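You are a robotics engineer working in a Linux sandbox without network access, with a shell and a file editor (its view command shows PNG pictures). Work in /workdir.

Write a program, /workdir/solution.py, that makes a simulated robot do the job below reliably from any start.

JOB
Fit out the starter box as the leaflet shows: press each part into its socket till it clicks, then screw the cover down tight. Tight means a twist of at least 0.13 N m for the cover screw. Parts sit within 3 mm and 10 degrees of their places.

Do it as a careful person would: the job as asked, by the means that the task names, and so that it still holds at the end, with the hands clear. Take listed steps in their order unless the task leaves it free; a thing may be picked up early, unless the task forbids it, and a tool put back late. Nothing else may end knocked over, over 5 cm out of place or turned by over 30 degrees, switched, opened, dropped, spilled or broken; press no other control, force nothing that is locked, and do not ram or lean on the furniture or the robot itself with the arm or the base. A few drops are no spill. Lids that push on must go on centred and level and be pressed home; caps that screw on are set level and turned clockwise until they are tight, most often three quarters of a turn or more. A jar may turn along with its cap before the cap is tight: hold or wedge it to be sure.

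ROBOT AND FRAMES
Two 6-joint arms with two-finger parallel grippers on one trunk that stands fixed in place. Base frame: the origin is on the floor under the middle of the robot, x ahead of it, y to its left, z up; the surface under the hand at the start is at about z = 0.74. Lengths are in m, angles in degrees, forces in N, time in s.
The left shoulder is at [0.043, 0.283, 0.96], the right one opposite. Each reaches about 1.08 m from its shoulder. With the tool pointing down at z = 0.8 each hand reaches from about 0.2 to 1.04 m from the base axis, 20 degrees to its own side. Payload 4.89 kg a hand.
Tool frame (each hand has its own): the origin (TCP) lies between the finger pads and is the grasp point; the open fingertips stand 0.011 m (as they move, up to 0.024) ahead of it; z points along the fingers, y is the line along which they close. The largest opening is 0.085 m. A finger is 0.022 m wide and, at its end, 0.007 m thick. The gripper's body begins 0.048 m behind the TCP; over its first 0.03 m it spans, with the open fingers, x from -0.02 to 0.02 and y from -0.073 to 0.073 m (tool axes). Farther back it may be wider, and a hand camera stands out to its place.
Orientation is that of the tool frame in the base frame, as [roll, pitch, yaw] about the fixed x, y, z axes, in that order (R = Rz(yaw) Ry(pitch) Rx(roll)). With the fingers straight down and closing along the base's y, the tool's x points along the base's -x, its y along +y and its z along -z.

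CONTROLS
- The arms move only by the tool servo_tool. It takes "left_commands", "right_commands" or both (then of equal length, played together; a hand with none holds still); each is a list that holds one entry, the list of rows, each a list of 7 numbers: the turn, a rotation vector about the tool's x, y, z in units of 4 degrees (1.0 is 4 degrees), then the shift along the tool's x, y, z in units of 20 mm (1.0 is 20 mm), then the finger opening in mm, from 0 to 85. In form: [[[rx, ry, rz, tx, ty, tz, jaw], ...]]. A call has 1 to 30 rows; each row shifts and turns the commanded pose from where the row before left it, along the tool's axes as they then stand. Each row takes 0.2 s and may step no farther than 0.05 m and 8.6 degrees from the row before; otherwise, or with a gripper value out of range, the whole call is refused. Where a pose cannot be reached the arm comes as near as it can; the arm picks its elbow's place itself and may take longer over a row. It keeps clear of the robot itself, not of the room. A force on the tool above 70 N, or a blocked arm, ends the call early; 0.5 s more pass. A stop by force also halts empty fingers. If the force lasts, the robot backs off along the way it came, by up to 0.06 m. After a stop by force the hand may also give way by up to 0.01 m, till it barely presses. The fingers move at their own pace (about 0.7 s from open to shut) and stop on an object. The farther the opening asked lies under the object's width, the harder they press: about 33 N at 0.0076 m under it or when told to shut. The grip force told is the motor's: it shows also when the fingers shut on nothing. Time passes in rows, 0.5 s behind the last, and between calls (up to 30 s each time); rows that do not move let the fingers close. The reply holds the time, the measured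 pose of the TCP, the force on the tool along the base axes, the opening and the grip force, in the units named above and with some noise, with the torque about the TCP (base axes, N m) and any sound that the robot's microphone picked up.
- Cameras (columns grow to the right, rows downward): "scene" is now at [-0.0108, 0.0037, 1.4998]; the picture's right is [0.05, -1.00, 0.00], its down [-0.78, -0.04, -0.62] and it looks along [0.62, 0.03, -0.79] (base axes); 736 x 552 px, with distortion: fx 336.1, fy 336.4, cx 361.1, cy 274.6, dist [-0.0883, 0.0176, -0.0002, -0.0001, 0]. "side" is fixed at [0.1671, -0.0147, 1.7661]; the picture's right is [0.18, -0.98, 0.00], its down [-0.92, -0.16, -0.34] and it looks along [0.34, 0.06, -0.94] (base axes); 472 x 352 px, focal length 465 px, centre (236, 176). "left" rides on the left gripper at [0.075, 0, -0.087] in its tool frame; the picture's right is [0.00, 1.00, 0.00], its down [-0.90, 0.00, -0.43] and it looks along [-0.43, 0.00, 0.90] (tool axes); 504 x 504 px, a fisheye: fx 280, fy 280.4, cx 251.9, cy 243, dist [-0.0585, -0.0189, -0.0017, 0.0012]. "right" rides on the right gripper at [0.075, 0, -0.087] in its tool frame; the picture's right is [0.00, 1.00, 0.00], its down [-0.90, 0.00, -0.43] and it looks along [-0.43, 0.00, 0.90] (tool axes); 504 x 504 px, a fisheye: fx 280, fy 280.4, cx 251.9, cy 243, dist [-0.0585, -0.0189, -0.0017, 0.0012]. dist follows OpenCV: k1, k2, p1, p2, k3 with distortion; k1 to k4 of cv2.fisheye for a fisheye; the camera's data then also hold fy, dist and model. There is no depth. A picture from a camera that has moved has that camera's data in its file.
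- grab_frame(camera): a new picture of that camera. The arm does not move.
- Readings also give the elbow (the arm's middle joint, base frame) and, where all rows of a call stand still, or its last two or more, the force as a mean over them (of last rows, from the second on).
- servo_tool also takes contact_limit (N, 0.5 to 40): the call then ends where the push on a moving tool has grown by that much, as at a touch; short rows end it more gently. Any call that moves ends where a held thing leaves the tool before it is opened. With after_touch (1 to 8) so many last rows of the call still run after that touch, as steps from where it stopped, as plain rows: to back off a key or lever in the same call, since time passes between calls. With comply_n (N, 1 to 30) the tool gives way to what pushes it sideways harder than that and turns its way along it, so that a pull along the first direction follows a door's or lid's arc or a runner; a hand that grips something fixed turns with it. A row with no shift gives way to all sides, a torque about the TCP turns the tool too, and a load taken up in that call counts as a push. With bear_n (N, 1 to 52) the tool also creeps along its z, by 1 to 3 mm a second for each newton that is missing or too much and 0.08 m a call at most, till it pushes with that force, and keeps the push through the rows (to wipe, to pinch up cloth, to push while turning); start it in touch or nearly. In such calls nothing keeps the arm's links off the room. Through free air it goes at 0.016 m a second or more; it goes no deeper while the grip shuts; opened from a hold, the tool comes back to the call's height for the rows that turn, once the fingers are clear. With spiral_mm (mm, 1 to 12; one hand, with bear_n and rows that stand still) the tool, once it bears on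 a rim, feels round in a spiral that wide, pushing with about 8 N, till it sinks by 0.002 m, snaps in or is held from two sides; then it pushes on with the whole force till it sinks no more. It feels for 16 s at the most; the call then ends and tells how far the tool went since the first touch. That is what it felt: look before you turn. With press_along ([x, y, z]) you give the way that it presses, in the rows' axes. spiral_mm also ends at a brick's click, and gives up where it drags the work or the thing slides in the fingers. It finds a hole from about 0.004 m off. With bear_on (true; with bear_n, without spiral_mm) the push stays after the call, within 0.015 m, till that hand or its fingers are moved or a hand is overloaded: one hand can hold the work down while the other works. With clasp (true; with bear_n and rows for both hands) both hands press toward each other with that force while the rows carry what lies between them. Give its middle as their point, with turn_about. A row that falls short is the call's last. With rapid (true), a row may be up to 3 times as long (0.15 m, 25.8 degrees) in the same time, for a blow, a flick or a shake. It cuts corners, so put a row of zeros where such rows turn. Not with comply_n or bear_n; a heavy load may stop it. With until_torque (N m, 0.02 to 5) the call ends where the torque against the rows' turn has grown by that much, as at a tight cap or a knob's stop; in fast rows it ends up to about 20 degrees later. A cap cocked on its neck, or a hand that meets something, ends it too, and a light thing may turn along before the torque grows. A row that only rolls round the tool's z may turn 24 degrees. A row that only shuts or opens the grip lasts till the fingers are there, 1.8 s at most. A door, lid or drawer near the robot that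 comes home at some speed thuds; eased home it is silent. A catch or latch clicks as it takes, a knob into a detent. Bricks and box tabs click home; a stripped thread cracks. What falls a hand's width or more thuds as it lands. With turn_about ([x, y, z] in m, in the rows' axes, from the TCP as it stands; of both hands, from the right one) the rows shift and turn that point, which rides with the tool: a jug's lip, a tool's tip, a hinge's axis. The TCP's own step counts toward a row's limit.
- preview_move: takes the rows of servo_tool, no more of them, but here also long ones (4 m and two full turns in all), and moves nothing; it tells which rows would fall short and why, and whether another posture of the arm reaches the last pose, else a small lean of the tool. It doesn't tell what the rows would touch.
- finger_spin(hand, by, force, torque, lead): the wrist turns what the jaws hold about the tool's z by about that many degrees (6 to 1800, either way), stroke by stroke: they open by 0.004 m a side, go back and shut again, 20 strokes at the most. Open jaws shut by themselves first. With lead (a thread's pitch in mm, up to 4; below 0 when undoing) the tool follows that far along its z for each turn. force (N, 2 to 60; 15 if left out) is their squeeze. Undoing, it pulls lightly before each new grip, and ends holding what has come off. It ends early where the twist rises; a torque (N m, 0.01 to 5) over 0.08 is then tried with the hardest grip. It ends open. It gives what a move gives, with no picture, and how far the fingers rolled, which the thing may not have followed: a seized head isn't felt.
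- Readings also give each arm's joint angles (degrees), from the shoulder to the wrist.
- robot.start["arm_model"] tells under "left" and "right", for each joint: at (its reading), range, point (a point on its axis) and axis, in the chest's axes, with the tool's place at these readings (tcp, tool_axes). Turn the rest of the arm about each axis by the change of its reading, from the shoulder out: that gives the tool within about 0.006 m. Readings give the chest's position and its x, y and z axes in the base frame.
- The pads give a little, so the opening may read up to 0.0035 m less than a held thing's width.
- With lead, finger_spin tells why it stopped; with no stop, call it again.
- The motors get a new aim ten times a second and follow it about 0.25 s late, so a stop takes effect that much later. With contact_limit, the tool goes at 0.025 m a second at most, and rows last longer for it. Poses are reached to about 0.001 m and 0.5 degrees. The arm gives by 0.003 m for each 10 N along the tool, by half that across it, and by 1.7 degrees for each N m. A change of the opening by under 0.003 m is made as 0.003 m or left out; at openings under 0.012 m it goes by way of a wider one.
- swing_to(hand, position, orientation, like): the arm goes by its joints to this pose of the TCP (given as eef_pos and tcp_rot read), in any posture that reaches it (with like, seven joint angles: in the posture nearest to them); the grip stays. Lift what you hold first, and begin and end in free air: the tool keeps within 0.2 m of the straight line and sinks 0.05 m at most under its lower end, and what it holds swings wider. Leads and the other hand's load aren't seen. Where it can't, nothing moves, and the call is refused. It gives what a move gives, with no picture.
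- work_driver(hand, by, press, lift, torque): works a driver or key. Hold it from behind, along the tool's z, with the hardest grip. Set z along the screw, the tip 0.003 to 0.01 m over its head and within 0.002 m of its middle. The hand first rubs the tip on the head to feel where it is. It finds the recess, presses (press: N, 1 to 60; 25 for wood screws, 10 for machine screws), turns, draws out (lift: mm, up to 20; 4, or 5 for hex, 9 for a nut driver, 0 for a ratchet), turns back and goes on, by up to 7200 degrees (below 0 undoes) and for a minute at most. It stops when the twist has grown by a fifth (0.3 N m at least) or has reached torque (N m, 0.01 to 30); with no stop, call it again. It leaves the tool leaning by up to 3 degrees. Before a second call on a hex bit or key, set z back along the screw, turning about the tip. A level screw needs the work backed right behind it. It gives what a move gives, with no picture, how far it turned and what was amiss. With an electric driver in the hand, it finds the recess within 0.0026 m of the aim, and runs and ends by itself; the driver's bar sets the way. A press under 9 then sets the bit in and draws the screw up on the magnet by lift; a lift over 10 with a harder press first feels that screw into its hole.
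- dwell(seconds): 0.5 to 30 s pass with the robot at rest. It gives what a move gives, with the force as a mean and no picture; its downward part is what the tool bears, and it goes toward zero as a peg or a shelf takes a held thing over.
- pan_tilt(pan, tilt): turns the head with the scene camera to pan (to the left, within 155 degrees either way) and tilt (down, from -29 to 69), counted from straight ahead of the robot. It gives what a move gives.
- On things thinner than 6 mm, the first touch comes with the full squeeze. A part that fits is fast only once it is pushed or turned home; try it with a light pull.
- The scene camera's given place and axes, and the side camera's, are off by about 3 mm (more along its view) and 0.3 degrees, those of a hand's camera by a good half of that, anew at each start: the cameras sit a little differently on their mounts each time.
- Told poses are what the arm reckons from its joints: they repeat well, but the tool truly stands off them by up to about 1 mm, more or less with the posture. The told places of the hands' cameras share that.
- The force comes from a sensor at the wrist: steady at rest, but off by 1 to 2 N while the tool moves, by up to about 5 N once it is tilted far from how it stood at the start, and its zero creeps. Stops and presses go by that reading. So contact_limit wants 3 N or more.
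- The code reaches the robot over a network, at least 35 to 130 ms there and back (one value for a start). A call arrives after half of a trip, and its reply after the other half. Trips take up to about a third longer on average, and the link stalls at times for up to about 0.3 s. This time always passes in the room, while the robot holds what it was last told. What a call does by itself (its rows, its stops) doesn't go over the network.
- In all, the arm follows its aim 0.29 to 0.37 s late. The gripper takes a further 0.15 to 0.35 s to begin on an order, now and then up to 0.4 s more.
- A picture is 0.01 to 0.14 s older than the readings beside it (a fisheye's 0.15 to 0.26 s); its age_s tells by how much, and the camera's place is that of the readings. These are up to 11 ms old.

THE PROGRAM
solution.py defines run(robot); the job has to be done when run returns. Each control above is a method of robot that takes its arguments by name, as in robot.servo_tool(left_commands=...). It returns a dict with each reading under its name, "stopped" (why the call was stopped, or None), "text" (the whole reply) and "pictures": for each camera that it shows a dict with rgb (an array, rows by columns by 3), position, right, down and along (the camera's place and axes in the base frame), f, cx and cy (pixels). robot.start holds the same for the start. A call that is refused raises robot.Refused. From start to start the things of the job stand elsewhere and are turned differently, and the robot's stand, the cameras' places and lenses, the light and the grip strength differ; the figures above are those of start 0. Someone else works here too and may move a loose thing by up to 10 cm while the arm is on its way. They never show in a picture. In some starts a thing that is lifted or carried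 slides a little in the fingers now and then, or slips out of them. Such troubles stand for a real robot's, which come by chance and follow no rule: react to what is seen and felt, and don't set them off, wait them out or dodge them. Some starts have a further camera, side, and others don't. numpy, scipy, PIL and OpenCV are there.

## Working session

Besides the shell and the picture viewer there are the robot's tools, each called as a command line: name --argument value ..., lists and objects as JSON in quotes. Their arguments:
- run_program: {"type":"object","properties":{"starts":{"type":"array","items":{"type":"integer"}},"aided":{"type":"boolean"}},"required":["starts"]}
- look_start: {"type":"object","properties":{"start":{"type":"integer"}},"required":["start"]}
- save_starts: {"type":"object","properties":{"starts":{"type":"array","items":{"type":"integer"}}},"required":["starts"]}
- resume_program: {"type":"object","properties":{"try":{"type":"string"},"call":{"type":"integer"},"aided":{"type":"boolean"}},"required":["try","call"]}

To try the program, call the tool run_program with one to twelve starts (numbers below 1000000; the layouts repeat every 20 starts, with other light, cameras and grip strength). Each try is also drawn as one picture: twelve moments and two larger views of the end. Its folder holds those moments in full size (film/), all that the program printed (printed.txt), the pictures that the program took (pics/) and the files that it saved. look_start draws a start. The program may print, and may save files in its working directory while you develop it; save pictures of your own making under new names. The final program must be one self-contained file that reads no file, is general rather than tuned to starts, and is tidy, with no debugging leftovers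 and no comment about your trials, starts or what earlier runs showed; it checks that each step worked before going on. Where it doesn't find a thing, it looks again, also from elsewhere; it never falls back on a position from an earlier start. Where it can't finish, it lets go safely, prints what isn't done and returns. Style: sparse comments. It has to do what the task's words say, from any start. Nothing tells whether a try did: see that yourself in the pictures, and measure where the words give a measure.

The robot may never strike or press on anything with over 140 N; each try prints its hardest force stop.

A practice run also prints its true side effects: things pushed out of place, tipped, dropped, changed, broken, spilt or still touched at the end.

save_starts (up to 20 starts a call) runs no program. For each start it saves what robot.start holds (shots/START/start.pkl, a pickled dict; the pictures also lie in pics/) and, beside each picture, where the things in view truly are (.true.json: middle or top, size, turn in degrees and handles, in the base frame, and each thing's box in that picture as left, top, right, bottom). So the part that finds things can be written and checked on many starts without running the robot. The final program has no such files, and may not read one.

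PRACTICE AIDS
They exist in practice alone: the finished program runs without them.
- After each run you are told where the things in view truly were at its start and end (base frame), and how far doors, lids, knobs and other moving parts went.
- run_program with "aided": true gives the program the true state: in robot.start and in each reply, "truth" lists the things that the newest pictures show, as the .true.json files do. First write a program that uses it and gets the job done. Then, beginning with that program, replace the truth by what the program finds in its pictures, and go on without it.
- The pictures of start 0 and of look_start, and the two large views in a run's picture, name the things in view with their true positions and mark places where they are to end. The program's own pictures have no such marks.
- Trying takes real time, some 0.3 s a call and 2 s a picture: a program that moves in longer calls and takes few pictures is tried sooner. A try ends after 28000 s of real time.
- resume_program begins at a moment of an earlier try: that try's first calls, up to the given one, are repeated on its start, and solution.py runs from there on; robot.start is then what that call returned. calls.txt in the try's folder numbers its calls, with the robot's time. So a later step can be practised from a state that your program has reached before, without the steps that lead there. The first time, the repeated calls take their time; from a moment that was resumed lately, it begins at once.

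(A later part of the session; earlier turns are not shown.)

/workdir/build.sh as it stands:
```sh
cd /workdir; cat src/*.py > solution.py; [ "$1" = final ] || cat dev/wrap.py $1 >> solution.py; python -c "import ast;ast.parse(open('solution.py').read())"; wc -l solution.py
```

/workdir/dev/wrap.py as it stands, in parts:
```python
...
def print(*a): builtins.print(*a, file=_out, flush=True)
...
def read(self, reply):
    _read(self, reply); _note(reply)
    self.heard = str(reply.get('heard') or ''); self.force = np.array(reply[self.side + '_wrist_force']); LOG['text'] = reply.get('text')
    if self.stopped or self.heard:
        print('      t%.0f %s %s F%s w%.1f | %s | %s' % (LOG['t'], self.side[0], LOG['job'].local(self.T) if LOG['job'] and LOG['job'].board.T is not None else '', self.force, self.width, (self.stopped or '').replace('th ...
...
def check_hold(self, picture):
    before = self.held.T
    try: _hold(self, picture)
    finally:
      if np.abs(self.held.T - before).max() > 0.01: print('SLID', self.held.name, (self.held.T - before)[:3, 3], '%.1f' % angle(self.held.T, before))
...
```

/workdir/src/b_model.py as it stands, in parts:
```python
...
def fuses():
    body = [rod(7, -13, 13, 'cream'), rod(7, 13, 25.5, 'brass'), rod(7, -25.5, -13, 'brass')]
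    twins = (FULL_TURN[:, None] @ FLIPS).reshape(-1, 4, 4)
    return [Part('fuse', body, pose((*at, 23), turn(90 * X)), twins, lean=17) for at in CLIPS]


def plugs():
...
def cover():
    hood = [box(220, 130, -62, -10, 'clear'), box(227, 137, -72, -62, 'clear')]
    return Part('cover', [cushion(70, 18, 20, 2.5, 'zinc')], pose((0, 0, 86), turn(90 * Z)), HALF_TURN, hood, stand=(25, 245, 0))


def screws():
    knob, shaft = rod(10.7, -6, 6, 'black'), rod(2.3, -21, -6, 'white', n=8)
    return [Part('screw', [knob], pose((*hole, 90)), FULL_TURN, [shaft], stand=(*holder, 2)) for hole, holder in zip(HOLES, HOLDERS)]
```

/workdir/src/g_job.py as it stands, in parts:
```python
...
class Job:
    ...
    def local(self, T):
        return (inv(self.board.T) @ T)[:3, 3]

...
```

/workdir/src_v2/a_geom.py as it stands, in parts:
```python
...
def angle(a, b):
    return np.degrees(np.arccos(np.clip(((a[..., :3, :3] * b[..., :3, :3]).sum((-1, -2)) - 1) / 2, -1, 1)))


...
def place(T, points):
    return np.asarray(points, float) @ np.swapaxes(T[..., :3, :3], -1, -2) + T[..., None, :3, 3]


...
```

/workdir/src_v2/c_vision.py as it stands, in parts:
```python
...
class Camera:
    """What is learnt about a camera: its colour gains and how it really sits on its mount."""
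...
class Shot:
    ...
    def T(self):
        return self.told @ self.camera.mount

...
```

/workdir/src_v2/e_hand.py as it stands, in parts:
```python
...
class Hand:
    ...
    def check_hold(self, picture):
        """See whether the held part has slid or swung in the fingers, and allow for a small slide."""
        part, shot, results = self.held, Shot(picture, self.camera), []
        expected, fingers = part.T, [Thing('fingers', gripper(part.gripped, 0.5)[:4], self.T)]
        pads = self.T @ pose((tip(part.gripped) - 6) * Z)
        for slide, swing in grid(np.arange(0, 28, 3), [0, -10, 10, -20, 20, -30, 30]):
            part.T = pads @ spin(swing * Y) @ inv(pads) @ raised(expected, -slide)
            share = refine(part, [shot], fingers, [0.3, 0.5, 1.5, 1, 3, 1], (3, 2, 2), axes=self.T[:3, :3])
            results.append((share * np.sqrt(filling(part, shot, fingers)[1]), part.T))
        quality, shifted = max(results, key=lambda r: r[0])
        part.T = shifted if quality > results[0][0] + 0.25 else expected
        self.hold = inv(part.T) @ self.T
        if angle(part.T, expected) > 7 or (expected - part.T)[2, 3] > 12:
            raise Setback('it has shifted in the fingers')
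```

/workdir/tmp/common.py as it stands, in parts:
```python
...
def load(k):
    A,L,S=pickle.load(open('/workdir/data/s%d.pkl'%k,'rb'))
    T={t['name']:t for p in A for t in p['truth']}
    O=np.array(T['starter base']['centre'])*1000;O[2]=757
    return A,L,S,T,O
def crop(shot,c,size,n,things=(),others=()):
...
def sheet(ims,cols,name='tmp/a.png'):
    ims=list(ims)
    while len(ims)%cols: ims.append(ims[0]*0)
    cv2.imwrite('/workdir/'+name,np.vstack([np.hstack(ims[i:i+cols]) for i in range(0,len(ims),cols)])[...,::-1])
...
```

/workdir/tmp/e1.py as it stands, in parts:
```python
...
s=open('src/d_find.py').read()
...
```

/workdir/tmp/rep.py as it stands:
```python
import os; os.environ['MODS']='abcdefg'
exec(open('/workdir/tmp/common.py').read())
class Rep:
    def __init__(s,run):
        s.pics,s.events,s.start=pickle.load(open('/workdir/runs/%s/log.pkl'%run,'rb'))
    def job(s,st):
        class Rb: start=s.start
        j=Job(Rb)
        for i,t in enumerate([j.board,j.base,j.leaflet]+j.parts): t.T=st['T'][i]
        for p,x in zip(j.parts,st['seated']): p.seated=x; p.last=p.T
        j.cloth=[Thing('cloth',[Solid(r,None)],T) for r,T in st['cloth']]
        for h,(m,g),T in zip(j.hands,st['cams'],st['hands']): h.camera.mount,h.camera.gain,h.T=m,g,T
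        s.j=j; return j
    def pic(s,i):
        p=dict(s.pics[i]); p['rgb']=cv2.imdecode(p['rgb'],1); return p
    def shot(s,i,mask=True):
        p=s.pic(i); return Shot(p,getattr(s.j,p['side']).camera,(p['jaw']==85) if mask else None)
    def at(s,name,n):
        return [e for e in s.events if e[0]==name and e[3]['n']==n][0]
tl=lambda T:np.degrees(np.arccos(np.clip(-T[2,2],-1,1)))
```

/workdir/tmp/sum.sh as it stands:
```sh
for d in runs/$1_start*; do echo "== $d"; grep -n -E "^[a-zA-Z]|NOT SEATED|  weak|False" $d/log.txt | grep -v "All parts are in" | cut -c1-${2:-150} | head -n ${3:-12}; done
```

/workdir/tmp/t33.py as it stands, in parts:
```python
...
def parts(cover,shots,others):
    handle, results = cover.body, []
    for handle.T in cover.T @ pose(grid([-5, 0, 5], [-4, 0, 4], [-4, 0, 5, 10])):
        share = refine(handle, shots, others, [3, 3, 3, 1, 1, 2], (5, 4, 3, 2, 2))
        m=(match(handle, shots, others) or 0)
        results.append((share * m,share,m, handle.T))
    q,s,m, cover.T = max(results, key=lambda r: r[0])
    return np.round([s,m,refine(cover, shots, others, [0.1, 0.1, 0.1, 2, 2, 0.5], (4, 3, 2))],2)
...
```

resume_program --try "022_start3" --call 120 --aided true

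```text
start 3: the program ran to its end; ended at 618 s after 91 calls; force stops 0; side effects: none; picture: runs/027_start3/film.png
truly, at the start (base frame, m): starter cover middle [0.57, 0.39, 0.798], turned 0.0 degrees; start capacitor middle [0.68, -0.223, 0.757], turned -78.0 degrees; air switch middle [0.656, -0.038, 0.771], turned -34.0 degrees; start relay middle [0.554, -0.254, 0.751], turned 55.0 degrees; surge module middle [0.68, 0.1, 0.766], turned -26.0 degrees; overload breaker middle [0.681, -0.107, 0.765], turned 5.0 degrees; red jumper middle [0.538, -0.022, 0.764], turned 15.0 degrees; yellow jumper middle [0.433, -0.115, 0.747], turned -160.0 degrees; green jumper middle [0.429, -0.214, 0.752], turned -172.0 degrees; cartridge fuse middle [0.57, -0.117, 0.768], turned 0.0 degrees; cartridge fuse middle [0.57, -0.171, 0.768], turned 0.0 degrees; cover screw middle [0.498, 0.292, 0.772], turned -90.0 degrees; cover screw middle [0.498, -0.01, 0.772], turned -90.0 degrees; starter base middle [0.545, 0.145, 0.793], turned -90.0 degrees; starter kit board middle [0.57, 0.145, 0.755], turned -90.0 degrees; starter box leaflet middle [0.825, 0.185, 0.873], turned -92.0 degrees
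truly, at the end (base frame, m): starter cover middle [0.57, 0.39, 0.798], turned 0.0 degrees; start capacitor middle [0.68, -0.223, 0.757], turned -78.0 degrees; air switch middle [0.656, -0.038, 0.771], turned -35.0 degrees; start relay middle [0.554, -0.254, 0.751], turned 55.0 degrees; surge module middle [0.68, 0.1, 0.766], turned -26.0 degrees; overload breaker middle [0.681, -0.107, 0.765], turned 5.0 degrees; red jumper middle [0.538, -0.022, 0.764], turned 16.0 degrees; yellow jumper middle [0.433, -0.115, 0.747], turned -160.0 degrees; green jumper middle [0.429, -0.214, 0.752], turned -172.0 degrees; cartridge fuse middle [0.501, 0.203, 0.78], turned -90.0 degrees; cartridge fuse middle [0.53, 0.203, 0.78], turned 90.0 degrees; cover screw middle [0.498, 0.292, 0.772], turned -90.0 degrees; cover screw middle [0.498, -0.01, 0.772], turned -90.0 degrees; shop towel middle [0.646, -0.383, 0.756], its own corners [[0.672, -0.404, 0.741], [0.706, -0.316, 0.772], [0.666, -0.275, 0.741], [0.547, -0.489, 0.741]], 27% lying open; crumpled work shirt middle [0.629, 0.632, 0.786], its own corners (two of the hem, then the upper outer ends) [[0.586, 0.533, 0.742], [0.605, 0.565, 0.741], [0.669, 0.535, 0.771], [0.655, 0.536, 0.744]], the middle of its top edge [0.65, 0.69, 0.819], 13% lying open
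seated xx-----------
```

```bash
cd /workdir && cut -c1-230 runs/027_start3/log.txt | head -40
```

```text
  t396 #4 identify fuse n4 True q0.44 ev0.00 [ -1.9 -33.7  18.7] up[ 0.  1. -0.] err[-0.2  0.3 -0.4] tilt 90/112 (1s)
      t418 r [ -1.3 -33.2  49.8] F[ 0.5 -0.2  1.1] w0.0 | stopped in row 7 (right hand): TOUCH; the commanded pose now | 
  t423 #4 drag  (1s)
  t441 #8 identify fuse n4 True q0.00 ev0.00 [ -4.2 -18.4  18.4] up[-0.  1. -0.] err[-0.6 -0.4 -0.8] tilt 90/90 (7s)
  t468 #12 identify fuse n4 True q0.41 ev0.00 [ -3.8 -18.4  18.9] up[-0.1  1.   0. ] err[-0.2 -0.4 -0.2] tilt 90/90 (1s)
  t468 #12 choose w51 merit 9.1 tilt 22>22 up[-0.1  1.   0. ] hold[8.5 3.2 0. ] room 1.2 4.8 (2s)
  t491 #13 grip right w50.9 (0s)
      t500 r [-176.5 -120.8   10.4] F[1.8 0.8 0.7] w50.9 | stopped in row 17 (right hand): TOUCH; the commanded pose no | 
  t525 #17 identify fuse n4 True q0.46 ev0.00 [-174.4 -121.1  -10.4] up[-0.2  1.   0. ] err[-0.6 -0.4 -0.6] tilt 90/90 (1s)
  t525 #17 choose w14 merit 8.4 tilt 0>13 up[ 0.  1. -0.] hold[ 1.  -4.4  0. ] room 2.1 1.5 (1s)
  t541 #18 grip right w13.7 (0s)
  t547 #19 follow_base [-0.1  0.2  0. ] tilt 0.0 | ['[-15.  102.5 116.7] up[ 0.  1. -0.] err[-0.6 -0.5 -0.5] tilt 90/104'] (0s)
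      t556 r [-10.6  58.6  42.7] F[ 1.2 -0.1  1.1] w13.7 | stopped in row 13 (right hand): TOUCH; the commanded pose no | 
  t556 #19 bring_in high -0.2 (1s)
      t569 r [-15.2  58.6  53.9] F[-0.3 -0.4  1.7] w0.0 | stopped in row 9 (right hand): TOUCH; the commanded pose now | 
      t571 r [-14.9  58.8  53.4] F[-6.4 -7.3 30.8] w0.0 |  | snap
  t574 #19 install SEATED (1s)
  t599 #23 follow_base [ 0.1  0.4 -0.9] tilt 0.1 | [] (4s)
  t599 #23 inspect  (15s)
Not done: green jumper, yellow jumper, red jumper, breaker, air switch, capacitor, relay, surge module, cover, screw, screw
```

```bash
cd /workdir && bash build.sh
```

```text
1641 solution.py
```

run_program --starts '[23,24,25,26,28]' --aided true

```text
start 23: the program ran to its end; ended at 2389 s after 820 calls; force stops 0; side effects: none; picture: runs/028_start23/film.png
truly, at the start (base frame, m): starter cover middle [0.57, 0.39, 0.798], turned 0.0 degrees; start capacitor middle [0.68, -0.223, 0.757], turned -78.0 degrees; air switch middle [0.656, -0.038, 0.771], turned -34.0 degrees; start relay middle [0.554, -0.254, 0.751], turned 55.0 degrees; surge module middle [0.68, 0.1, 0.766], turned -26.0 degrees; overload breaker middle [0.681, -0.107, 0.765], turned 5.0 degrees; red jumper middle [0.538, -0.022, 0.764], turned 15.0 degrees; yellow jumper middle [0.433, -0.115, 0.747], turned -160.0 degrees; green jumper middle [0.429, -0.214, 0.752], turned -172.0 degrees; cartridge fuse middle [0.57, -0.117, 0.768], turned 0.0 degrees; cartridge fuse middle [0.57, -0.171, 0.768], turned 0.0 degrees; cover screw middle [0.498, 0.292, 0.772], turned -90.0 degrees; cover screw middle [0.498, -0.01, 0.772], turned -90.0 degrees; shop towel middle [0.646, -0.382, 0.756], its own corners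 [[0.672, -0.404, 0.741], [0.706, -0.315, 0.772], [0.666, -0.275, 0.741], [0.547, -0.489, 0.741]], 27% lying open; starter base middle [0.545, 0.145, 0.793], turned -90.0 degrees; starter kit board middle [0.57, 0.145, 0.755], turned -90.0 degrees
truly, at the end (base frame, m): starter cover middle [0.545, 0.143, 0.812], turned -90.0 degrees; start capacitor middle [0.574, 0.208, 0.795], turned -119.0 degrees; air switch middle [0.568, 0.154, 0.784], turned -90.0 degrees; start relay middle [0.572, 0.106, 0.787], turned -90.0 degrees; surge module middle [0.574, 0.07, 0.79], turned -91.0 degrees; overload breaker middle [0.511, 0.067, 0.788], turned 90.0 degrees; red jumper middle [0.51, 0.154, 0.781], turned 89.0 degrees; yellow jumper middle [0.51, 0.126, 0.781], turned -90.0 degrees; green jumper middle [0.51, 0.098, 0.781], turned -90.0 degrees; cartridge fuse middle [0.5, 0.202, 0.78], turned 90.0 degrees; cartridge fuse middle [0.529, 0.202, 0.78], turned -90.0 degrees; cover screw middle [0.544, 0.242, 0.834], turned -175.0 degrees; cover screw middle [0.544, 0.046, 0.834], turned -104.0 degrees; shop towel middle [0.646, -0.382, 0.756], its own corners [[0.672, -0.404, 0.741], [0.706, -0.315, 0.772], [0.666, -0.275, 0.741], [0.547, -0.489, 0.741]], 27% lying open; crumpled work shirt middle [0.628, 0.632, 0.786], its own corners (two of the hem, then the upper outer ends) [[0.586, 0.534, 0.742], [0.604, 0.565, 0.741], [0.668, 0.535, 0.771], [0.654, 0.536, 0.744]], the middle of its top edge [0.65, 0.69, 0.819], 13% lying open
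seated xxxxxxxxxxxxx

start 24: the program ran to its end; ended at 2162 s after 726 calls; force stops 0; side effects: none; picture: runs/028_start24/film.png
truly, at the start (base frame, m): starter cover middle [0.67, 0.34, 0.798], turned 0.0 degrees; start capacitor middle [0.77, 0.116, 0.774], turned -163.0 degrees; air switch middle [0.683, -0.101, 0.771], turned -167.0 degrees; start relay middle [0.804, -0.268, 0.751], turned -45.0 degrees; surge module middle [0.753, -0.268, 0.758], turned -90.0 degrees; overload breaker middle [0.748, -0.007, 0.765], turned 173.0 degrees; red jumper middle [0.51, -0.094, 0.747], turned -130.0 degrees; yellow jumper middle [0.557, -0.157, 0.764], turned 127.0 degrees; green jumper middle [0.51, -0.039, 0.747], turned 38.0 degrees; cartridge fuse middle [0.67, -0.167, 0.768], turned 0.0 degrees; cartridge fuse middle [0.67, -0.221, 0.768], turned 0.0 degrees; cover screw middle [0.598, 0.242, 0.772], turned -90.0 degrees; cover screw middle [0.598, -0.06, 0.772], turned -90.0 degrees; starter base middle [0.645, 0.095, 0.793], turned -90.0 degrees; shop towel middle [0.746, -0.432, 0.756], its own corners [[0.772, -0.454, 0.741], [0.806, -0.365, 0.772], [0.766, -0.325, 0.741], [0.647, -0.539, 0.741]], 27% lying open; starter kit board middle [0.67, 0.095, 0.755], turned -90.0 degrees
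truly, at the end (base frame, m): starter cover middle [0.644, 0.094, 0.812], turned 90.0 degrees; start capacitor middle [0.675, 0.159, 0.795], turned -27.0 degrees; air switch middle [0.669, 0.105, 0.784], turned -89.0 degrees; start relay middle [0.673, 0.057, 0.787], turned -90.0 degrees; surge module middle [0.675, 0.021, 0.79], turned 90.0 degrees; overload breaker middle [0.612, 0.018, 0.788], turned -90.0 degrees; red jumper middle [0.611, 0.105, 0.781], turned 90.0 degrees; yellow jumper middle [0.611, 0.077, 0.781], turned 90.0 degrees; green jumper middle [0.611, 0.049, 0.781], turned 90.0 degrees; cartridge fuse middle [0.601, 0.153, 0.78], turned 90.0 degrees; cartridge fuse middle [0.63, 0.153, 0.78], turned -90.0 degrees; cover screw middle [0.645, 0.193, 0.834], turned 22.0 degrees; cover screw middle [0.645, -0.003, 0.834], turned 114.0 degrees
seated xxxxxxxxxxxxx

start 25: the program ran to its end; ended at 2413 s after 833 calls; force stops 0; side effects: none; picture: runs/028_start25/film.png
truly, at the start (base frame, m): starter cover middle [0.62, 0.24, 0.798], turned 0.0 degrees; start capacitor middle [0.715, -0.105, 0.774], turned -150.0 degrees; air switch middle [0.716, -0.303, 0.771], turned -7.0 degrees; start relay middle [0.735, -0.379, 0.751], turned 152.0 degrees; surge module middle [0.776, -0.252, 0.749], turned 15.0 degrees; overload breaker middle [0.721, -0.011, 0.765], turned 148.0 degrees; red jumper middle [0.536, -0.374, 0.752], turned -5.0 degrees; yellow jumper middle [0.569, -0.383, 0.752], turned -127.0 degrees; green jumper middle [0.549, -0.234, 0.764], turned 119.0 degrees; cartridge fuse middle [0.62, -0.267, 0.768], turned 0.0 degrees; cartridge fuse middle [0.62, -0.321, 0.768], turned 0.0 degrees; cover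 screw middle [0.548, 0.142, 0.772], turned -90.0 degrees; cover screw middle [0.548, -0.16, 0.772], turned -90.0 degrees; starter base middle [0.595, -0.005, 0.793], turned -90.0 degrees; starter kit board middle [0.62, -0.005, 0.755], turned -90.0 degrees; shop towel middle [0.696, -0.532, 0.756], its own corners [[0.722, -0.554, 0.741], [0.756, -0.465, 0.772], [0.716, -0.425, 0.741], [0.598, -0.639, 0.741]], 27% lying open
truly, at the end (base frame, m): starter cover middle [0.594, -0.005, 0.812], turned 90.0 degrees; start capacitor middle [0.624, 0.059, 0.795], turned 165.0 degrees; air switch middle [0.618, 0.005, 0.783], turned -91.0 degrees; start relay middle [0.622, -0.043, 0.787], turned -90.0 degrees; surge module middle [0.624, -0.079, 0.79], turned 90.0 degrees; overload breaker middle [0.561, -0.082, 0.788], turned -90.0 degrees; red jumper middle [0.56, 0.005, 0.781], turned 90.0 degrees; yellow jumper middle [0.56, -0.023, 0.781], turned -90.0 degrees; green jumper middle [0.56, -0.051, 0.781], turned -90.0 degrees; cartridge fuse middle [0.55, 0.053, 0.78], turned 90.0 degrees; cartridge fuse middle [0.579, 0.053, 0.78], turned 90.0 degrees; cover screw middle [0.594, 0.093, 0.834], turned -169.0 degrees; cover screw middle [0.594, -0.103, 0.834], turned -102.0 degrees; crumpled work shirt middle [0.679, 0.482, 0.786], its own corners (two of the hem, then the upper outer ends) [[0.636, 0.384, 0.742], [0.654, 0.415, 0.741], [0.718, 0.385, 0.771], [0.704, 0.386, 0.744]], the middle of its top edge [0.7, 0.54, 0.819], 13% lying open
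seated xxxxxxxxxxxxx

start 26: the program ran to its end; ended at 2239 s after 752 calls; force stops 0; side effects: none; picture: runs/028_start26/film.png
truly, at the start (base frame, m): starter cover middle [0.57, 0.29, 0.798], turned 0.0 degrees; start capacitor middle [0.737, -0.261, 0.757], turned -103.0 degrees; air switch middle [0.636, -0.11, 0.771], turned -128.0 degrees; start relay middle [0.685, -0.331, 0.751], turned -135.0 degrees; surge module middle [0.578, -0.317, 0.761], turned -90.0 degrees; overload breaker middle [0.661, -0.228, 0.765], turned -174.0 degrees; red jumper middle [0.454, -0.032, 0.764], turned -179.0 degrees; yellow jumper middle [0.473, -0.303, 0.764], turned -74.0 degrees; green jumper middle [0.452, -0.124, 0.764], turned 177.0 degrees; cartridge fuse middle [0.57, -0.217, 0.768], turned 0.0 degrees; cartridge fuse middle [0.57, -0.271, 0.768], turned 0.0 degrees; cover screw middle [0.498, 0.192, 0.772], turned -90.0 degrees; cover screw middle [0.498, -0.11, 0.772], turned -90.0 degrees; starter base middle [0.545, 0.045, 0.793], turned -90.0 degrees; shop towel middle [0.646, -0.483, 0.756], its own corners [[0.672, -0.504, 0.741], [0.706, -0.416, 0.772], [0.666, -0.375, 0.741], [0.547, -0.589, 0.741]], 27% lying open; starter kit board middle [0.57, 0.045, 0.755], turned -90.0 degrees
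truly, at the end (base frame, m): starter cover middle [0.545, 0.044, 0.812], turned 90.0 degrees; start capacitor middle [0.575, 0.109, 0.795], turned -78.0 degrees; air switch middle [0.568, 0.055, 0.783], turned -89.0 degrees; start relay middle [0.573, 0.007, 0.787], turned -90.0 degrees; surge module middle [0.575, -0.029, 0.79], turned -90.0 degrees; overload breaker middle [0.512, -0.032, 0.788], turned -90.0 degrees; red jumper middle [0.511, 0.055, 0.781], turned -90.0 degrees; yellow jumper middle [0.511, 0.027, 0.781], turned 90.0 degrees; green jumper middle [0.511, -0.001, 0.781], turned -90.0 degrees; cartridge fuse middle [0.501, 0.103, 0.78], turned -90.0 degrees; cartridge fuse middle [0.53, 0.103, 0.78], turned -90.0 degrees; cover screw middle [0.545, 0.143, 0.834], turned -63.0 degrees; cover screw middle [0.545, -0.053, 0.834], turned 10.0 degrees; crumpled work shirt middle [0.629, 0.532, 0.786], its own corners (two of the hem, then the upper outer ends) [[0.586, 0.433, 0.742], [0.605, 0.465, 0.741], [0.669, 0.435, 0.771], [0.655, 0.436, 0.744]], the middle of its top edge [0.65, 0.59, 0.819], 13% lying open; shop towel middle [0.646, -0.483, 0.756], its own corners [[0.672, -0.504, 0.741], [0.706, -0.416, 0.772], [0.666, -0.375, 0.741], [0.547, -0.589, 0.741]], 27% lying open
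seated xxxxxxxxxxxxx

start 28: the program ran to its end; ended at 2359 s after 802 calls; force stops 0; side effects: none; picture: runs/028_start28/film.png
truly, at the start (base frame, m): starter cover middle [0.57, 0.24, 0.798], turned 0.0 degrees; start capacitor middle [0.679, -0.384, 0.757], turned -56.0 degrees; air switch middle [0.71, -0.314, 0.755], turned -19.0 degrees; start relay middle [0.745, -0.22, 0.751], turned 18.0 degrees; surge module middle [0.657, -0.099, 0.766], turned 158.0 degrees; overload breaker middle [0.646, -0.256, 0.765], turned 155.0 degrees; red jumper middle [0.404, -0.152, 0.747], turned -131.0 degrees; yellow jumper middle [0.457, -0.364, 0.757], turned -90.0 degrees; green jumper middle [0.41, -0.188, 0.747], turned -99.0 degrees; cartridge fuse middle [0.57, -0.267, 0.768], turned 0.0 degrees; cartridge fuse middle [0.57, -0.321, 0.768], turned 0.0 degrees; cover screw middle [0.498, 0.142, 0.772], turned -90.0 degrees; cover screw middle [0.498, -0.16, 0.772], turned -90.0 degrees; starter box leaflet middle [0.816, 0.059, 0.873], turned -86.0 degrees; starter base middle [0.545, -0.005, 0.793], turned -90.0 degrees; starter kit board middle [0.57, -0.005, 0.755], turned -90.0 degrees
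truly, at the end (base frame, m): starter cover middle [0.545, -0.005, 0.812], turned 90.0 degrees; start capacitor middle [0.575, 0.059, 0.795], turned 129.0 degrees; air switch middle [0.569, 0.005, 0.783], turned -90.0 degrees; start relay middle [0.573, -0.043, 0.787], turned -90.0 degrees; surge module middle [0.575, -0.079, 0.79], turned -90.0 degrees; overload breaker middle [0.512, -0.082, 0.788], turned 90.0 degrees; red jumper middle [0.511, 0.005, 0.781], turned 91.0 degrees; yellow jumper middle [0.511, -0.023, 0.781], turned -90.0 degrees; green jumper middle [0.511, -0.051, 0.781], turned -89.0 degrees; cartridge fuse middle [0.501, 0.053, 0.78], turned 90.0 degrees; cartridge fuse middle [0.53, 0.053, 0.78], turned -90.0 degrees; cover screw middle [0.545, 0.093, 0.834], turned 132.0 degrees; cover screw middle [0.545, -0.103, 0.834], turned -12.0 degrees; crumpled work shirt middle [0.629, 0.482, 0.786], its own corners (two of the hem, then the upper outer ends) [[0.586, 0.383, 0.742], [0.605, 0.415, 0.741], [0.669, 0.385, 0.771], [0.655, 0.386, 0.744]], the middle of its top edge [0.65, 0.54, 0.819], 13% lying open; shop towel middle [0.646, -0.533, 0.756], its own corners [[0.672, -0.554, 0.741], [0.706, -0.466, 0.772], [0.666, -0.425, 0.741], [0.547, -0.639, 0.741]], 27% lying open
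seated xxxxxxxxxxxxx
```

```bash
cd /workdir && bash tmp/sum.sh 028 200 14
```

```text
== runs/028_start23
18:fuse: it slipped out of the fingers
28:fuse: it slipped out of the fingers
96:  t1193 #108 install NOT SEATED (15s)
== runs/028_start24
== runs/028_start25
30:SLID green jumper [  0.2  -6.2 -12.9] 21.5
31:green jumper: it has shifted in the fingers
32:  t500 #43 identify green jumper n0 False q0.70 ev0.00 none (0s)
90:capacitor: it slipped out of the fingers
112:relay: it slipped out of the fingers
133:SLID surge module [ -0.1   9.1 -19.4] 26.7
134:surge module: it has shifted in the fingers
135:  t1639 #146 identify surge module n0 False q0.77 ev0.00 none (0s)
== runs/028_start26
118:SLID surge module [ -0.2   6.4 -19. ] 27.0
119:surge module: it has shifted in the fingers
== runs/028_start28
87:  t1108 #95 install NOT SEATED (15s)
```

```bash
cd /workdir && sed -n '26,40p;130,142p' runs/028_start25/log.txt | cut -c1-220; echo; sed -n '116,126p' runs/028_start26/log.txt | cut -c1-220; echo; sed -n '86,108p' runs/028_start23/log.txt | cut -c1-220; echo;  sed -n '77,97p' runs/028_start28/log.txt | cut -c1-220
```

```text
      t427 r [-174.8  -96.2    9.2] F[-1.1  1.2  3.6] w20.0 | stopped in row 16 (right hand): TOUCH; the commanded pose no | 
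  t452 #41 identify green jumper n4 True q0.70 ev4.70 [-174.5 -120.7   -5.1] up[0. 0. 1.] err[ 0.9 -0.8  0.6] tilt 0/0 (1s)
  t452 #41 choose w20 merit 11.5 tilt 0>0 up[0. 0. 1.] hold[0. 0. 0.] room 6.0 3.9 (0s)
  t477 #42 grip right w20.0 (0s)
SLID green jumper [  0.2  -6.2 -12.9] 21.5
green jumper: it has shifted in the fingers
  t500 #43 identify green jumper n0 False q0.70 ev0.00 none (0s)
  t514 #46 identify green jumper n3 True q0.73 ev7.98 [-176.7 -115.1   -5.6] up[ 0. -0.  1.] err[ 0.7 -0.2 -0. ] tilt 0/0 (1s)
  t534 #50 identify green jumper n4 True q0.72 ev4.54 [-176.8 -115.1   -5.1] up[0. 0. 1.] err[ 0.6 -0.2  0.5] tilt 0/0 (1s)
  t534 #50 choose w20 merit 10.8 tilt 0>0 up[0. 0. 1.] hold[0. 0. 0.] room 6.0 3.9 (0s)
  t550 #51 grip right w20.0 (0s)
  t554 #52 follow_base [ 0.4 -0.   0. ] tilt 0.0 | ['[-33.7 -90.8 115.4] up[-0. -0.  1.] err[ 0.8 -1.2  1. ] tilt 0/1'] (0s)
      t565 r [-33.7 -46.4  55.1] F[ 0.6 -0.2  1.4] w20.0 | stopped in row 10 (right hand): TOUCH; the commanded pose no | 
  t565 #52 bring_in high 6.9 (0s)
      t568 r [-33.9 -45.9  48.3] F[-0.2  0.1  2. ] w20.0 | stopped in row 6 (right hand): it sank and bears again, or i | snap
  t1594 #144 identify surge module n4 True q0.77 ev2.73 [-174.4 -120.5    3.9] up[0. 0. 1.] err[ 1.  -0.6  0.5] tilt 0/0 (1s)
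  t1594 #144 choose w36 merit 12.0 tilt 0>0 up[0. 0. 1.] hold[ 0.   9.  -7.5] room 6.0 4.2 (0s)
  t1610 #145 grip right w35.9 (0s)
SLID surge module [ -0.1   9.1 -19.4] 26.7
surge module: it has shifted in the fingers
  t1639 #146 identify surge module n0 False q0.77 ev0.00 none (0s)
  t1652 #149 identify surge module n3 True q0.82 ev7.82 [-174.4 -109.6    3.7] up[0. 0. 1.] err[ 1.1 -0.6  0.4] tilt 0/0 (1s)
  t1672 #153 identify surge module n4 True q0.75 ev2.87 [-174.6 -109.6    4.1] up[ 0. -0.  1.] err[ 0.9 -0.7  0.7] tilt 0/0 (1s)
  t1672 #153 choose w36 merit 11.7 tilt 0>0 up[0. 0. 1.] hold[ 0.   9.  -7.5] room 6.0 4.2 (0s)
  t1697 #154 grip right w35.9 (0s)
  t1704 #155 follow_base [-0.4 -0.2  0. ] tilt 0.0 | ['[ 29.4 -29.1 125.4] up[-0. -0.  1.] err[ 0.1 -0.5  1. ] tilt 0/1'] (0s)
      t1714 r [ 30.  -65.5  57.2] F[ 0.2 -1.1  1.1] w35.9 | stopped in row 9 (right hand): TOUCH; the commanded pose now | 
  t1714 #155 bring_in high 8.8 (0s)

  t1457 #121 choose w36 merit 12.6 tilt 0>0 up[0. 0. 1.] hold[ 0.   9.  -7.5] room 6.0 4.4 (0s)
  t1481 #122 grip right w35.9 (0s)
SLID surge module [ -0.2   6.4 -19. ] 27.0
surge module: it has shifted in the fingers
      t1505 r [-175.5 -138.2   32.3] F[ 0.1 -0.9  0.4] w35.9 | stopped in row 18 (right hand): TOUCH; the commanded pose no | 
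  t1527 #127 identify surge module n4 True q0.74 ev6.61 [-176.4 -110.4    4.3] up[-0. -0.  1.] err[ 0.  -0.1  0.3] tilt 0/0 (1s)
  t1527 #127 choose w36 merit 12.9 tilt 0>0 up[0. 0. 1.] hold[ 0.   9.  -7.5] room 6.0 4.4 (0s)
  t1544 #128 grip right w35.9 (0s)
  t1550 #129 follow_base [-0.1  0.1  0. ] tilt 0.0 | ['[ 30.2 -29.5 125.4] up[ 0. -0.  1.] err[-0.1  0.1  0.4] tilt 0/0'] (0s)
      t1561 r [ 30.1 -64.8  56.8] F[-0.2 -1.6  0.5] w35.9 | stopped in row 10 (right hand): TOUCH; the commanded pose no | 
  t1561 #129 bring_in high 7.3 (1s)

      t1084 r [-33.1 -76.6  57.8] F[-0.1 -0.8  4.2] w16.0 | stopped in row 6 (right hand): it sank and bears again, or i | snap
  t1087 #98 install SEATED (1s)
  t1106 #102 identify air switch n4 True q0.52 ev9.08 [ 115.  -177.7   14. ] up[0. 0. 1.] err[ 0.2 -0.3 -0.3] tilt 0/0 (3s)
  t1106 #102 choose w40 merit 6.7 tilt 0>0 up[0. 0. 1.] hold[ 0.  0. -3.] room 6.0 1.0 (0s)
  t1131 #103 grip right w39.5 (0s)
  t1137 #104 follow_base [-0.4 -0.7  0. ] tilt 0.0 | ['[ 74.7  -1.9 120.5] up[-0.  0.  1.] err[ 0.1 -0.4 -0.8] tilt 0/1'] (0s)
      t1148 r [30.5  9.9 53.4] F[0.7 0.7 2.2] w39.5 | stopped in row 10 (right hand): TOUCH; the commanded pose no | 
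  t1148 #104 bring_in high 8.4 (1s)
      t1151 r [30.3 10.  45.8] F[0.  0.7 3. ] w39.5 | stopped in row 6 (right hand): it sank and bears again, or i | 
  t1193 #108 follow_base [-0.  -0.2  0.1] tilt 0.2 | [] (4s)
  t1193 #108 install NOT SEATED (15s)
  t1224 #112 identify air switch n4 True q0.47 ev10.76 [30.5  9.4 27.2] up[-0. -0.  1.] err[-0.1 -1.2 -1.1] tilt 0/4 (3s)
      t1240 r [30.1  9.9 66.4] F[-0.2  0.3  2.2] w0.0 | stopped in row 8 (right hand): TOUCH; the commanded pose now | 
  t1264 #116 identify air switch n4 True q0.51 ev11.09 [30.5  9.8 26.9] up[-0. -0.  1.] err[-0.1 -0.6 -1.2] tilt 3/3 (4s)
  t1264 #116 choose w40 merit 6.5 tilt 3>0 up[-0. -0.  1.] hold[ 0.  0. -3.] room 1.2 1.0 (0s)
  t1289 #117 grip right w40.1 (0s)
  t1293 #118 follow_base [-0.  -0.2  0.1] tilt 0.2 | ['[ 61.7  41.8 119.2] up[ 0. -0.  1.] err[ 0.1 -0.7 -1.1] tilt 0/3'] (0s)
      t1303 r [29.1  9.5 55.4] F[-0.1 -0.1  1.3] w40.1 | stopped in row 9 (right hand): TOUCH; the commanded pose now | 
  t1303 #118 bring_in high 9.3 (1s)
      t1307 r [29.6 10.1 45.9] F[-0.8  0.5  2.8] w40.1 | stopped in row 6 (right hand): it sank and bears again, or i | snap
  t1310 #118 install SEATED (1s)
  t1344 #122 identify capacitor n4 True q0.43 ev0.38 [ 135.  -367.5    0. ] up[ 0.5  0.9 -0. ] err[-0.4  0.1 -0.3] tilt 90/90 (1s)
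  t1344 #122 choose w34 merit 19.4 tilt 40>53 up[0. 0. 1.] hold[ 0.1  0.5 11.7] room 3.4 6.0 (1s)

      t993 r [-32.8 -76.9  58.7] F[-0.7  0.1  2.8] w16.0 | stopped in row 6 (right hand): it sank and bears again, or i | snap
  t996 #85 install SEATED (1s)
  t1018 #89 identify air switch n4 True q0.52 ev9.63 [ 167.2 -302.7   -3.1] up[ 0. -0.  1.] err[-0.2  0.2 -2.1] tilt 0/0 (3s)
  t1018 #89 choose w40 merit 6.5 tilt 0>0 up[0. 0. 1.] hold[ 1.5 -2.6 -3. ] room 6.0 1.0 (0s)
  t1040 #90 grip right w39.5 (0s)
  t1048 #91 follow_base [-0.5 -0.2  0. ] tilt 0.0 | ['[ 52.  -30.3 121.1] up[-0.  0.  1.] err[-0.2  0.5 -1.9] tilt 0/1'] (0s)
      t1059 r [31.   7.6 53.1] F[0.7 0.6 1.5] w39.5 | stopped in row 11 (right hand): TOUCH; the commanded pose no | 
  t1059 #91 bring_in high 8.3 (1s)
      t1064 r [31.   7.7 46.3] F[-0.9 -0.3  1.7] w39.5 | stopped in row 6 (right hand): it sank and bears again, or i | 
  t1108 #95 follow_base [-0.1 -0.   0.2] tilt 0.1 | [] (4s)
  t1108 #95 install NOT SEATED (15s)
  t1138 #99 identify air switch n4 True q0.53 ev9.71 [30.1  9.6 27.6] up[0. 0. 1.] err[-0.  -0.4 -1.3] tilt 0/1 (4s)
      t1154 r [30.6 10.1 66.8] F[-0.2  0.3  0.8] w0.0 | stopped in row 8 (right hand): TOUCH; the commanded pose now | snap
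  t1178 #103 identify air switch n4 True q0.53 ev7.97 [30.5 10.  25.9] up[0. 0. 1.] err[ 0.3 -0.2 -1. ] tilt 0/0 (4s)
  t1209 #107 identify capacitor n4 True q0.41 ev0.00 [ 134.5 -378.6    0.1] up[-1.   0.1 -0. ] err[-0.1  0.1 -0.8] tilt 90/90 (1s)
  t1209 #107 choose w34 merit 22.3 tilt 30>60 up[0. 0. 1.] hold[ 6.5 -0.5 -3.8] room 3.9 6.0 (2s)
  t1236 #108 grip right w34.0 (0s)
      t1250 r [-175.  -108.    17.6] F[-3.6  1.1  0.5] w34.0 | stopped in row 17 (right hand): TOUCH; the commanded pose no | 
  t1275 #112 identify capacitor n4 True q0.39 ev5.67 [-174.8 -120.4    8.8] up[-0.  0.  1.] err[-0.1 -0.4 -1.1] tilt 0/0 (1s)
  t1275 #112 choose w34 merit 12.1 tilt 0>0 up[-0.  0.  1.] hold[ 0.  0. -9.] room 6.0 6.0 (4s)
  t1303 #113 grip right w33.6 (0s)
```

```bash
cd /workdir && cat > tmp/t46.py <<'E'
exec(open('/workdir/tmp/rep.py').read())
r=Rep('028_start25')
ims=[]
for n in (43,146):
    e=r.at('identify',n); j=r.job(e[2]); p=j.parts[e[1][0]]
    print(p.name, j.local(p.T), p.T[:3,:3].round(2), j.local(j.right.T))
    pic=r.pics[n-1]; T=pic['tool']; 
    print([ (t['centre'],t.get('tilt')) for t in pic['truth'] if t['name']==p.name], (T@inv(pic['hold']))[:3,3])
    p.T=T@inv(pic['hold'])
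    ims.append(crop(r.shot(n-1,False),p.T[:3,3],120,500,[p],[]))
sheet(ims,2)
E
python tmp/t46.py; grep -n "" runs/028_start25/calls.txt | awk '$2>470 && $2<515' | cut -c1-100
```

```text
green jumper [-174.91 -120.52  -12.71] [[-1.    0.   -0.01]
 [-0.   -1.    0.  ]
 [-0.01  0.    1.  ]] [-175.44 -129.11   69.55]
[([0.56, -0.097, 0.873], 1)] [561.1  -95.63 873.87]
surge module [-174.2  -119.93   -3.03] [[-1.    0.01  0.  ]
 [-0.01 -1.   -0.01]
 [ 0.   -0.01  1.  ]] [-174.93 -135.21   72.85]
[([0.625, -0.034, 0.867], 12)] [625.34 -35.08 882.32]
165:165 470.2 s servo_tool
166:166 471.6 s servo_tool
167:167 475.3 s servo_tool
168:168 476.9 s servo_tool
169:169 478.4 s servo_tool
170:170 485.2 s servo_tool
171:171 489.7 s servo_tool
172:172 489.8 s grab_frame
173:173 493.1 s servo_tool
174:174 497.4 s servo_tool
175:175 499.0 s servo_tool
176:176 500.3 s servo_tool
177:177 502.0 s servo_tool
178:178 503.9 s servo_tool
179:179 504.0 s grab_frame
180:180 508.8 s servo_tool
181:181 508.9 s grab_frame
182:182 513.6 s servo_tool
183:183 513.7 s grab_frame
```

View /workdir/tmp/a.png

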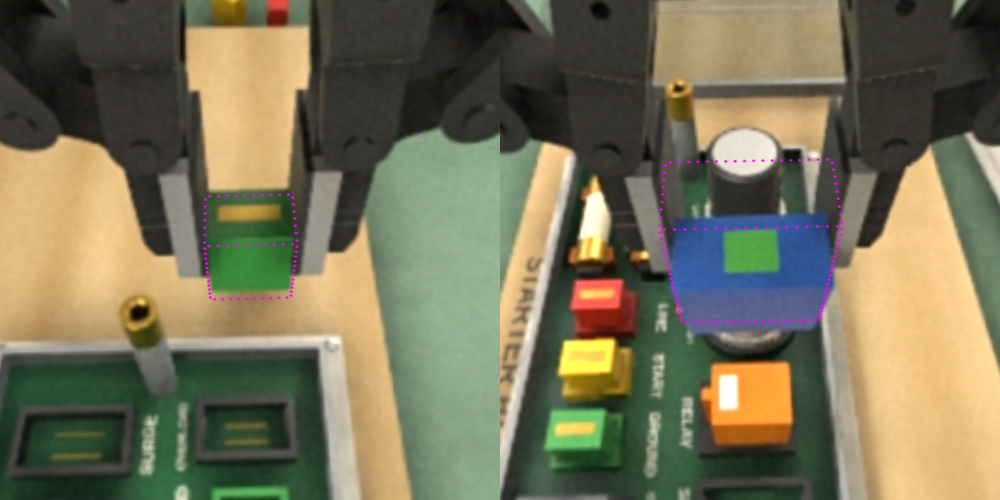

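```bash
cd /workdir && cat > tmp/t47.py <<'E'
exec(open('/workdir/tmp/rep.py').read())
import glob
NAMES = {'fuse': 'cartridge fuse', 'breaker': 'overload breaker', 'capacitor': 'start capacitor', 'relay': 'start relay', 'cover': 'starter cover', 'screw': 'cover screw'}
out=[]
for d in sorted(glob.glob('runs/01[3-6]*/log.pkl')+glob.glob('runs/02[128]*/log.pkl')):
    run=d.split('/')[1]; r=Rep(run)
    for e in r.events:
        if e[0]!='grip' or e[3]['n']>=len(r.pics): continue
        pic=r.pics[e[3]['n']]
        if not pic['held'] or not pic['truth']: continue
        j=r.job(e[3]); i=e[1][0]; p=j.parts[i]; h=getattr(j,pic['side'])
        ex=pic['tool']@inv(pic['hold']); c=place(ex,[(p.low+p.high)/2])[0]
        ts=[t for t in pic['truth'] if t['name']==NAMES.get(p.name,p.name)]
        if not ts: continue
        t=min(ts,key=lambda t:np.linalg.norm(np.array(t['centre'])*1000-c))
        y=pic['hold'][:3,1]; k=np.vstack([s.corners for s in p.grips])@y
        out.append(dict(run=run,i=i,pic={k:v for k,v in pic.items() if k!='truth'},cam=(h.camera.mount,h.camera.gain),off=np.array(t['centre'])*1000-c,tilt=t.get('tilt'),w=round(k.max()-k.min())))
pickle.dump(out,open('tmp/holds.pkl','wb')); print(len(out), sum(np.linalg.norm(o['off'])>4 for o in out))
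E
python tmp/t47.py
cat > tmp/t48.py <<'E'
exec(open('/workdir/tmp/rep.py').read())
H=pickle.load(open('tmp/holds.pkl','rb')); parts=[*fuses(),*plugs(),cover(),*screws()]
class Hd(Hand):
    def __init__(s): pass
bad=0;t=time.time()
for n,o in enumerate(H):
    h=Hd(); p=parts[o['i']]; pic=dict(o['pic']); pic['rgb']=cv2.imdecode(pic['rgb'],1)
    h.camera=Camera(); h.camera.mount,h.camera.gain=o['cam']; h.T=pic['tool']; h.hold=pic['hold']; h.held=p; p.gripped=o['w']; p.T=ex=h.T@inv(h.hold)
    try: h.check_hold(pic); res='ok'
    except Setback: res='ALARM'
    d=(p.T-ex)[:3,3]
    if np.linalg.norm(d)>0 or np.linalg.norm(o['off'])>3.5: print(n,o['run'],p.name,'true',o['off'].round(1),o['tilt'],'est',d.round(1),'%.0f'%angle(p.T,ex),res,getattr(h,'dbg',''))
print(time.time()-t)
E
python tmp/t48.py
```

```text
367 7
48 014_start7 screw true [ 0.2  3.5 -1.1] 3 est [0. 0. 0.] 0 ok 
55 014_start8 air switch true [ 4.1 -5.8  1. ] 0 est [0. 0. 0.] 0 ok 
96 015_start12 surge module true [ 0.1 -0.1 -3.9] 4 est [ 0.3 -0.4 -4. ] 3 ok 
113 015_start15 air switch true [-0.7 -0.8 -4. ] 5 est [0. 0. 0.] 0 ok 
116 015_start15 capacitor true [  0.4  -9.1 -23.8] 24 est [ -0.1  -8.1 -25.2] 21 ALARM 
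155 016_start13 screw true [ 0.  -8.5  7. ] 90 est [0. 0. 0.] 0 ok 
169 016_start14 screw true [ 1.5  3.4 -4.4] 28 est [-0.6  1.3  0.2] 30 ALARM 
203 021_start0 surge module true [-0.1 -0.2 -3.7] 0 est [0. 0. 0.] 0 ok 
330 028_start25 green jumper true [-1.1 -1.4 -0.9] 1 est [  0.2  -6.2 -12.9] 21 ALARM 
338 028_start25 surge module true [ -0.3   1.1 -15.3] 12 est [ -0.1   9.1 -19.4] 27 ALARM 
351 028_start26 surge module true [  0.8   0.5 -18.6] 14 est [ -0.2   6.4 -19. ] 27 ALARM 
136.28430724143982
```

```bash
cd /workdir && cp src/e_hand.py tmp/e_hand.bak && sed -i 's/\[0.3, 0.5, 1.5, 1, 3, 1\], (3, 2, 2), axes/[0.8, 0.8, 1.5, 1, 3, 1], (5, 3, 2), axes/' src/e_hand.py && python tmp/t48.py
```

```text
48 014_start7 screw true [ 0.2  3.5 -1.1] 3 est [0. 0. 0.] 0 ok 
55 014_start8 air switch true [ 4.1 -5.8  1. ] 0 est [0. 0. 0.] 0 ok 
96 015_start12 surge module true [ 0.1 -0.1 -3.9] 4 est [0. 0. 0.] 0 ok 
113 015_start15 air switch true [-0.7 -0.8 -4. ] 5 est [0. 0. 0.] 0 ok 
116 015_start15 capacitor true [  0.4  -9.1 -23.8] 24 est [ -0.1  -8.3 -25.1] 21 ALARM 
155 016_start13 screw true [ 0.  -8.5  7. ] 90 est [0. 0. 0.] 0 ok 
169 016_start14 screw true [ 1.5  3.4 -4.4] 28 est [ 1.3  0.7 -2.5] 29 ALARM 
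203 021_start0 surge module true [-0.1 -0.2 -3.7] 0 est [0. 0. 0.] 0 ok 
338 028_start25 surge module true [ -0.3   1.1 -15.3] 12 est [  0.3   0.5 -15.4] 12 ALARM 
351 028_start26 surge module true [  0.8   0.5 -18.6] 14 est [ -0.3   5.5 -17.2] 27 ALARM 
153.52991104125977
```

```bash
cd /workdir && cat runs/01[0-6]*/log.txt runs/02[128]*/log.txt | grep -E "^[a-z ]+: " | sed 's/ ::.*//' | cut -c1-70 | sort | uniq -c | sort -rn | head -50; ls runs/01[0-6]*/log.txt runs/02[128]*/log.txt | wc -l; grep -l "cover: it" runs/*/log.txt
```

```text
     33 screw: it could not be made out
     19 screw: there is no room to grip it
     19 fuse: there is no room to grip it
     12 fuse: it slipped out of the fingers
     10 screw: it was not found
      8 cover: it has been moved
      8 capacitor: it has been moved
      7 relay: it slipped out of the fingers
      6 screw: stopped in row 7 (left hand): the force on the tool passed its 
      6     try: _work(self)
      4 yellow jumper: it slipped out of the fingers
      4 green jumper: it slipped out of the fingers
      3 screw: it slipped out of the fingers
      3 fuse: the grip missed
      3 capacitor: it slipped out of the fingers
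      3 breaker: the grip missed
      2 surge module: it slipped out of the fingers
      2 surge module: it has shifted in the fingers
      2 red jumper: it slipped out of the fingers
      2 breaker: it slipped out of the fingers
      2 air switch: the arm fell short
      1 screw: stopped in row 27 (left hand): the force on the tool passed its
      1 screw: something is in the way of the fingers
      1 screw: it has shifted in the fingers
      1 relay: the arm fell short
      1 relay: stopped in row 4 (right hand): the held thing left the tool; th
      1 green jumper: it has shifted in the fingers
      1 breaker: it could not be made out
      1 air switch: it slipped out of the fingers
38
runs/013_start0/log.txt
```

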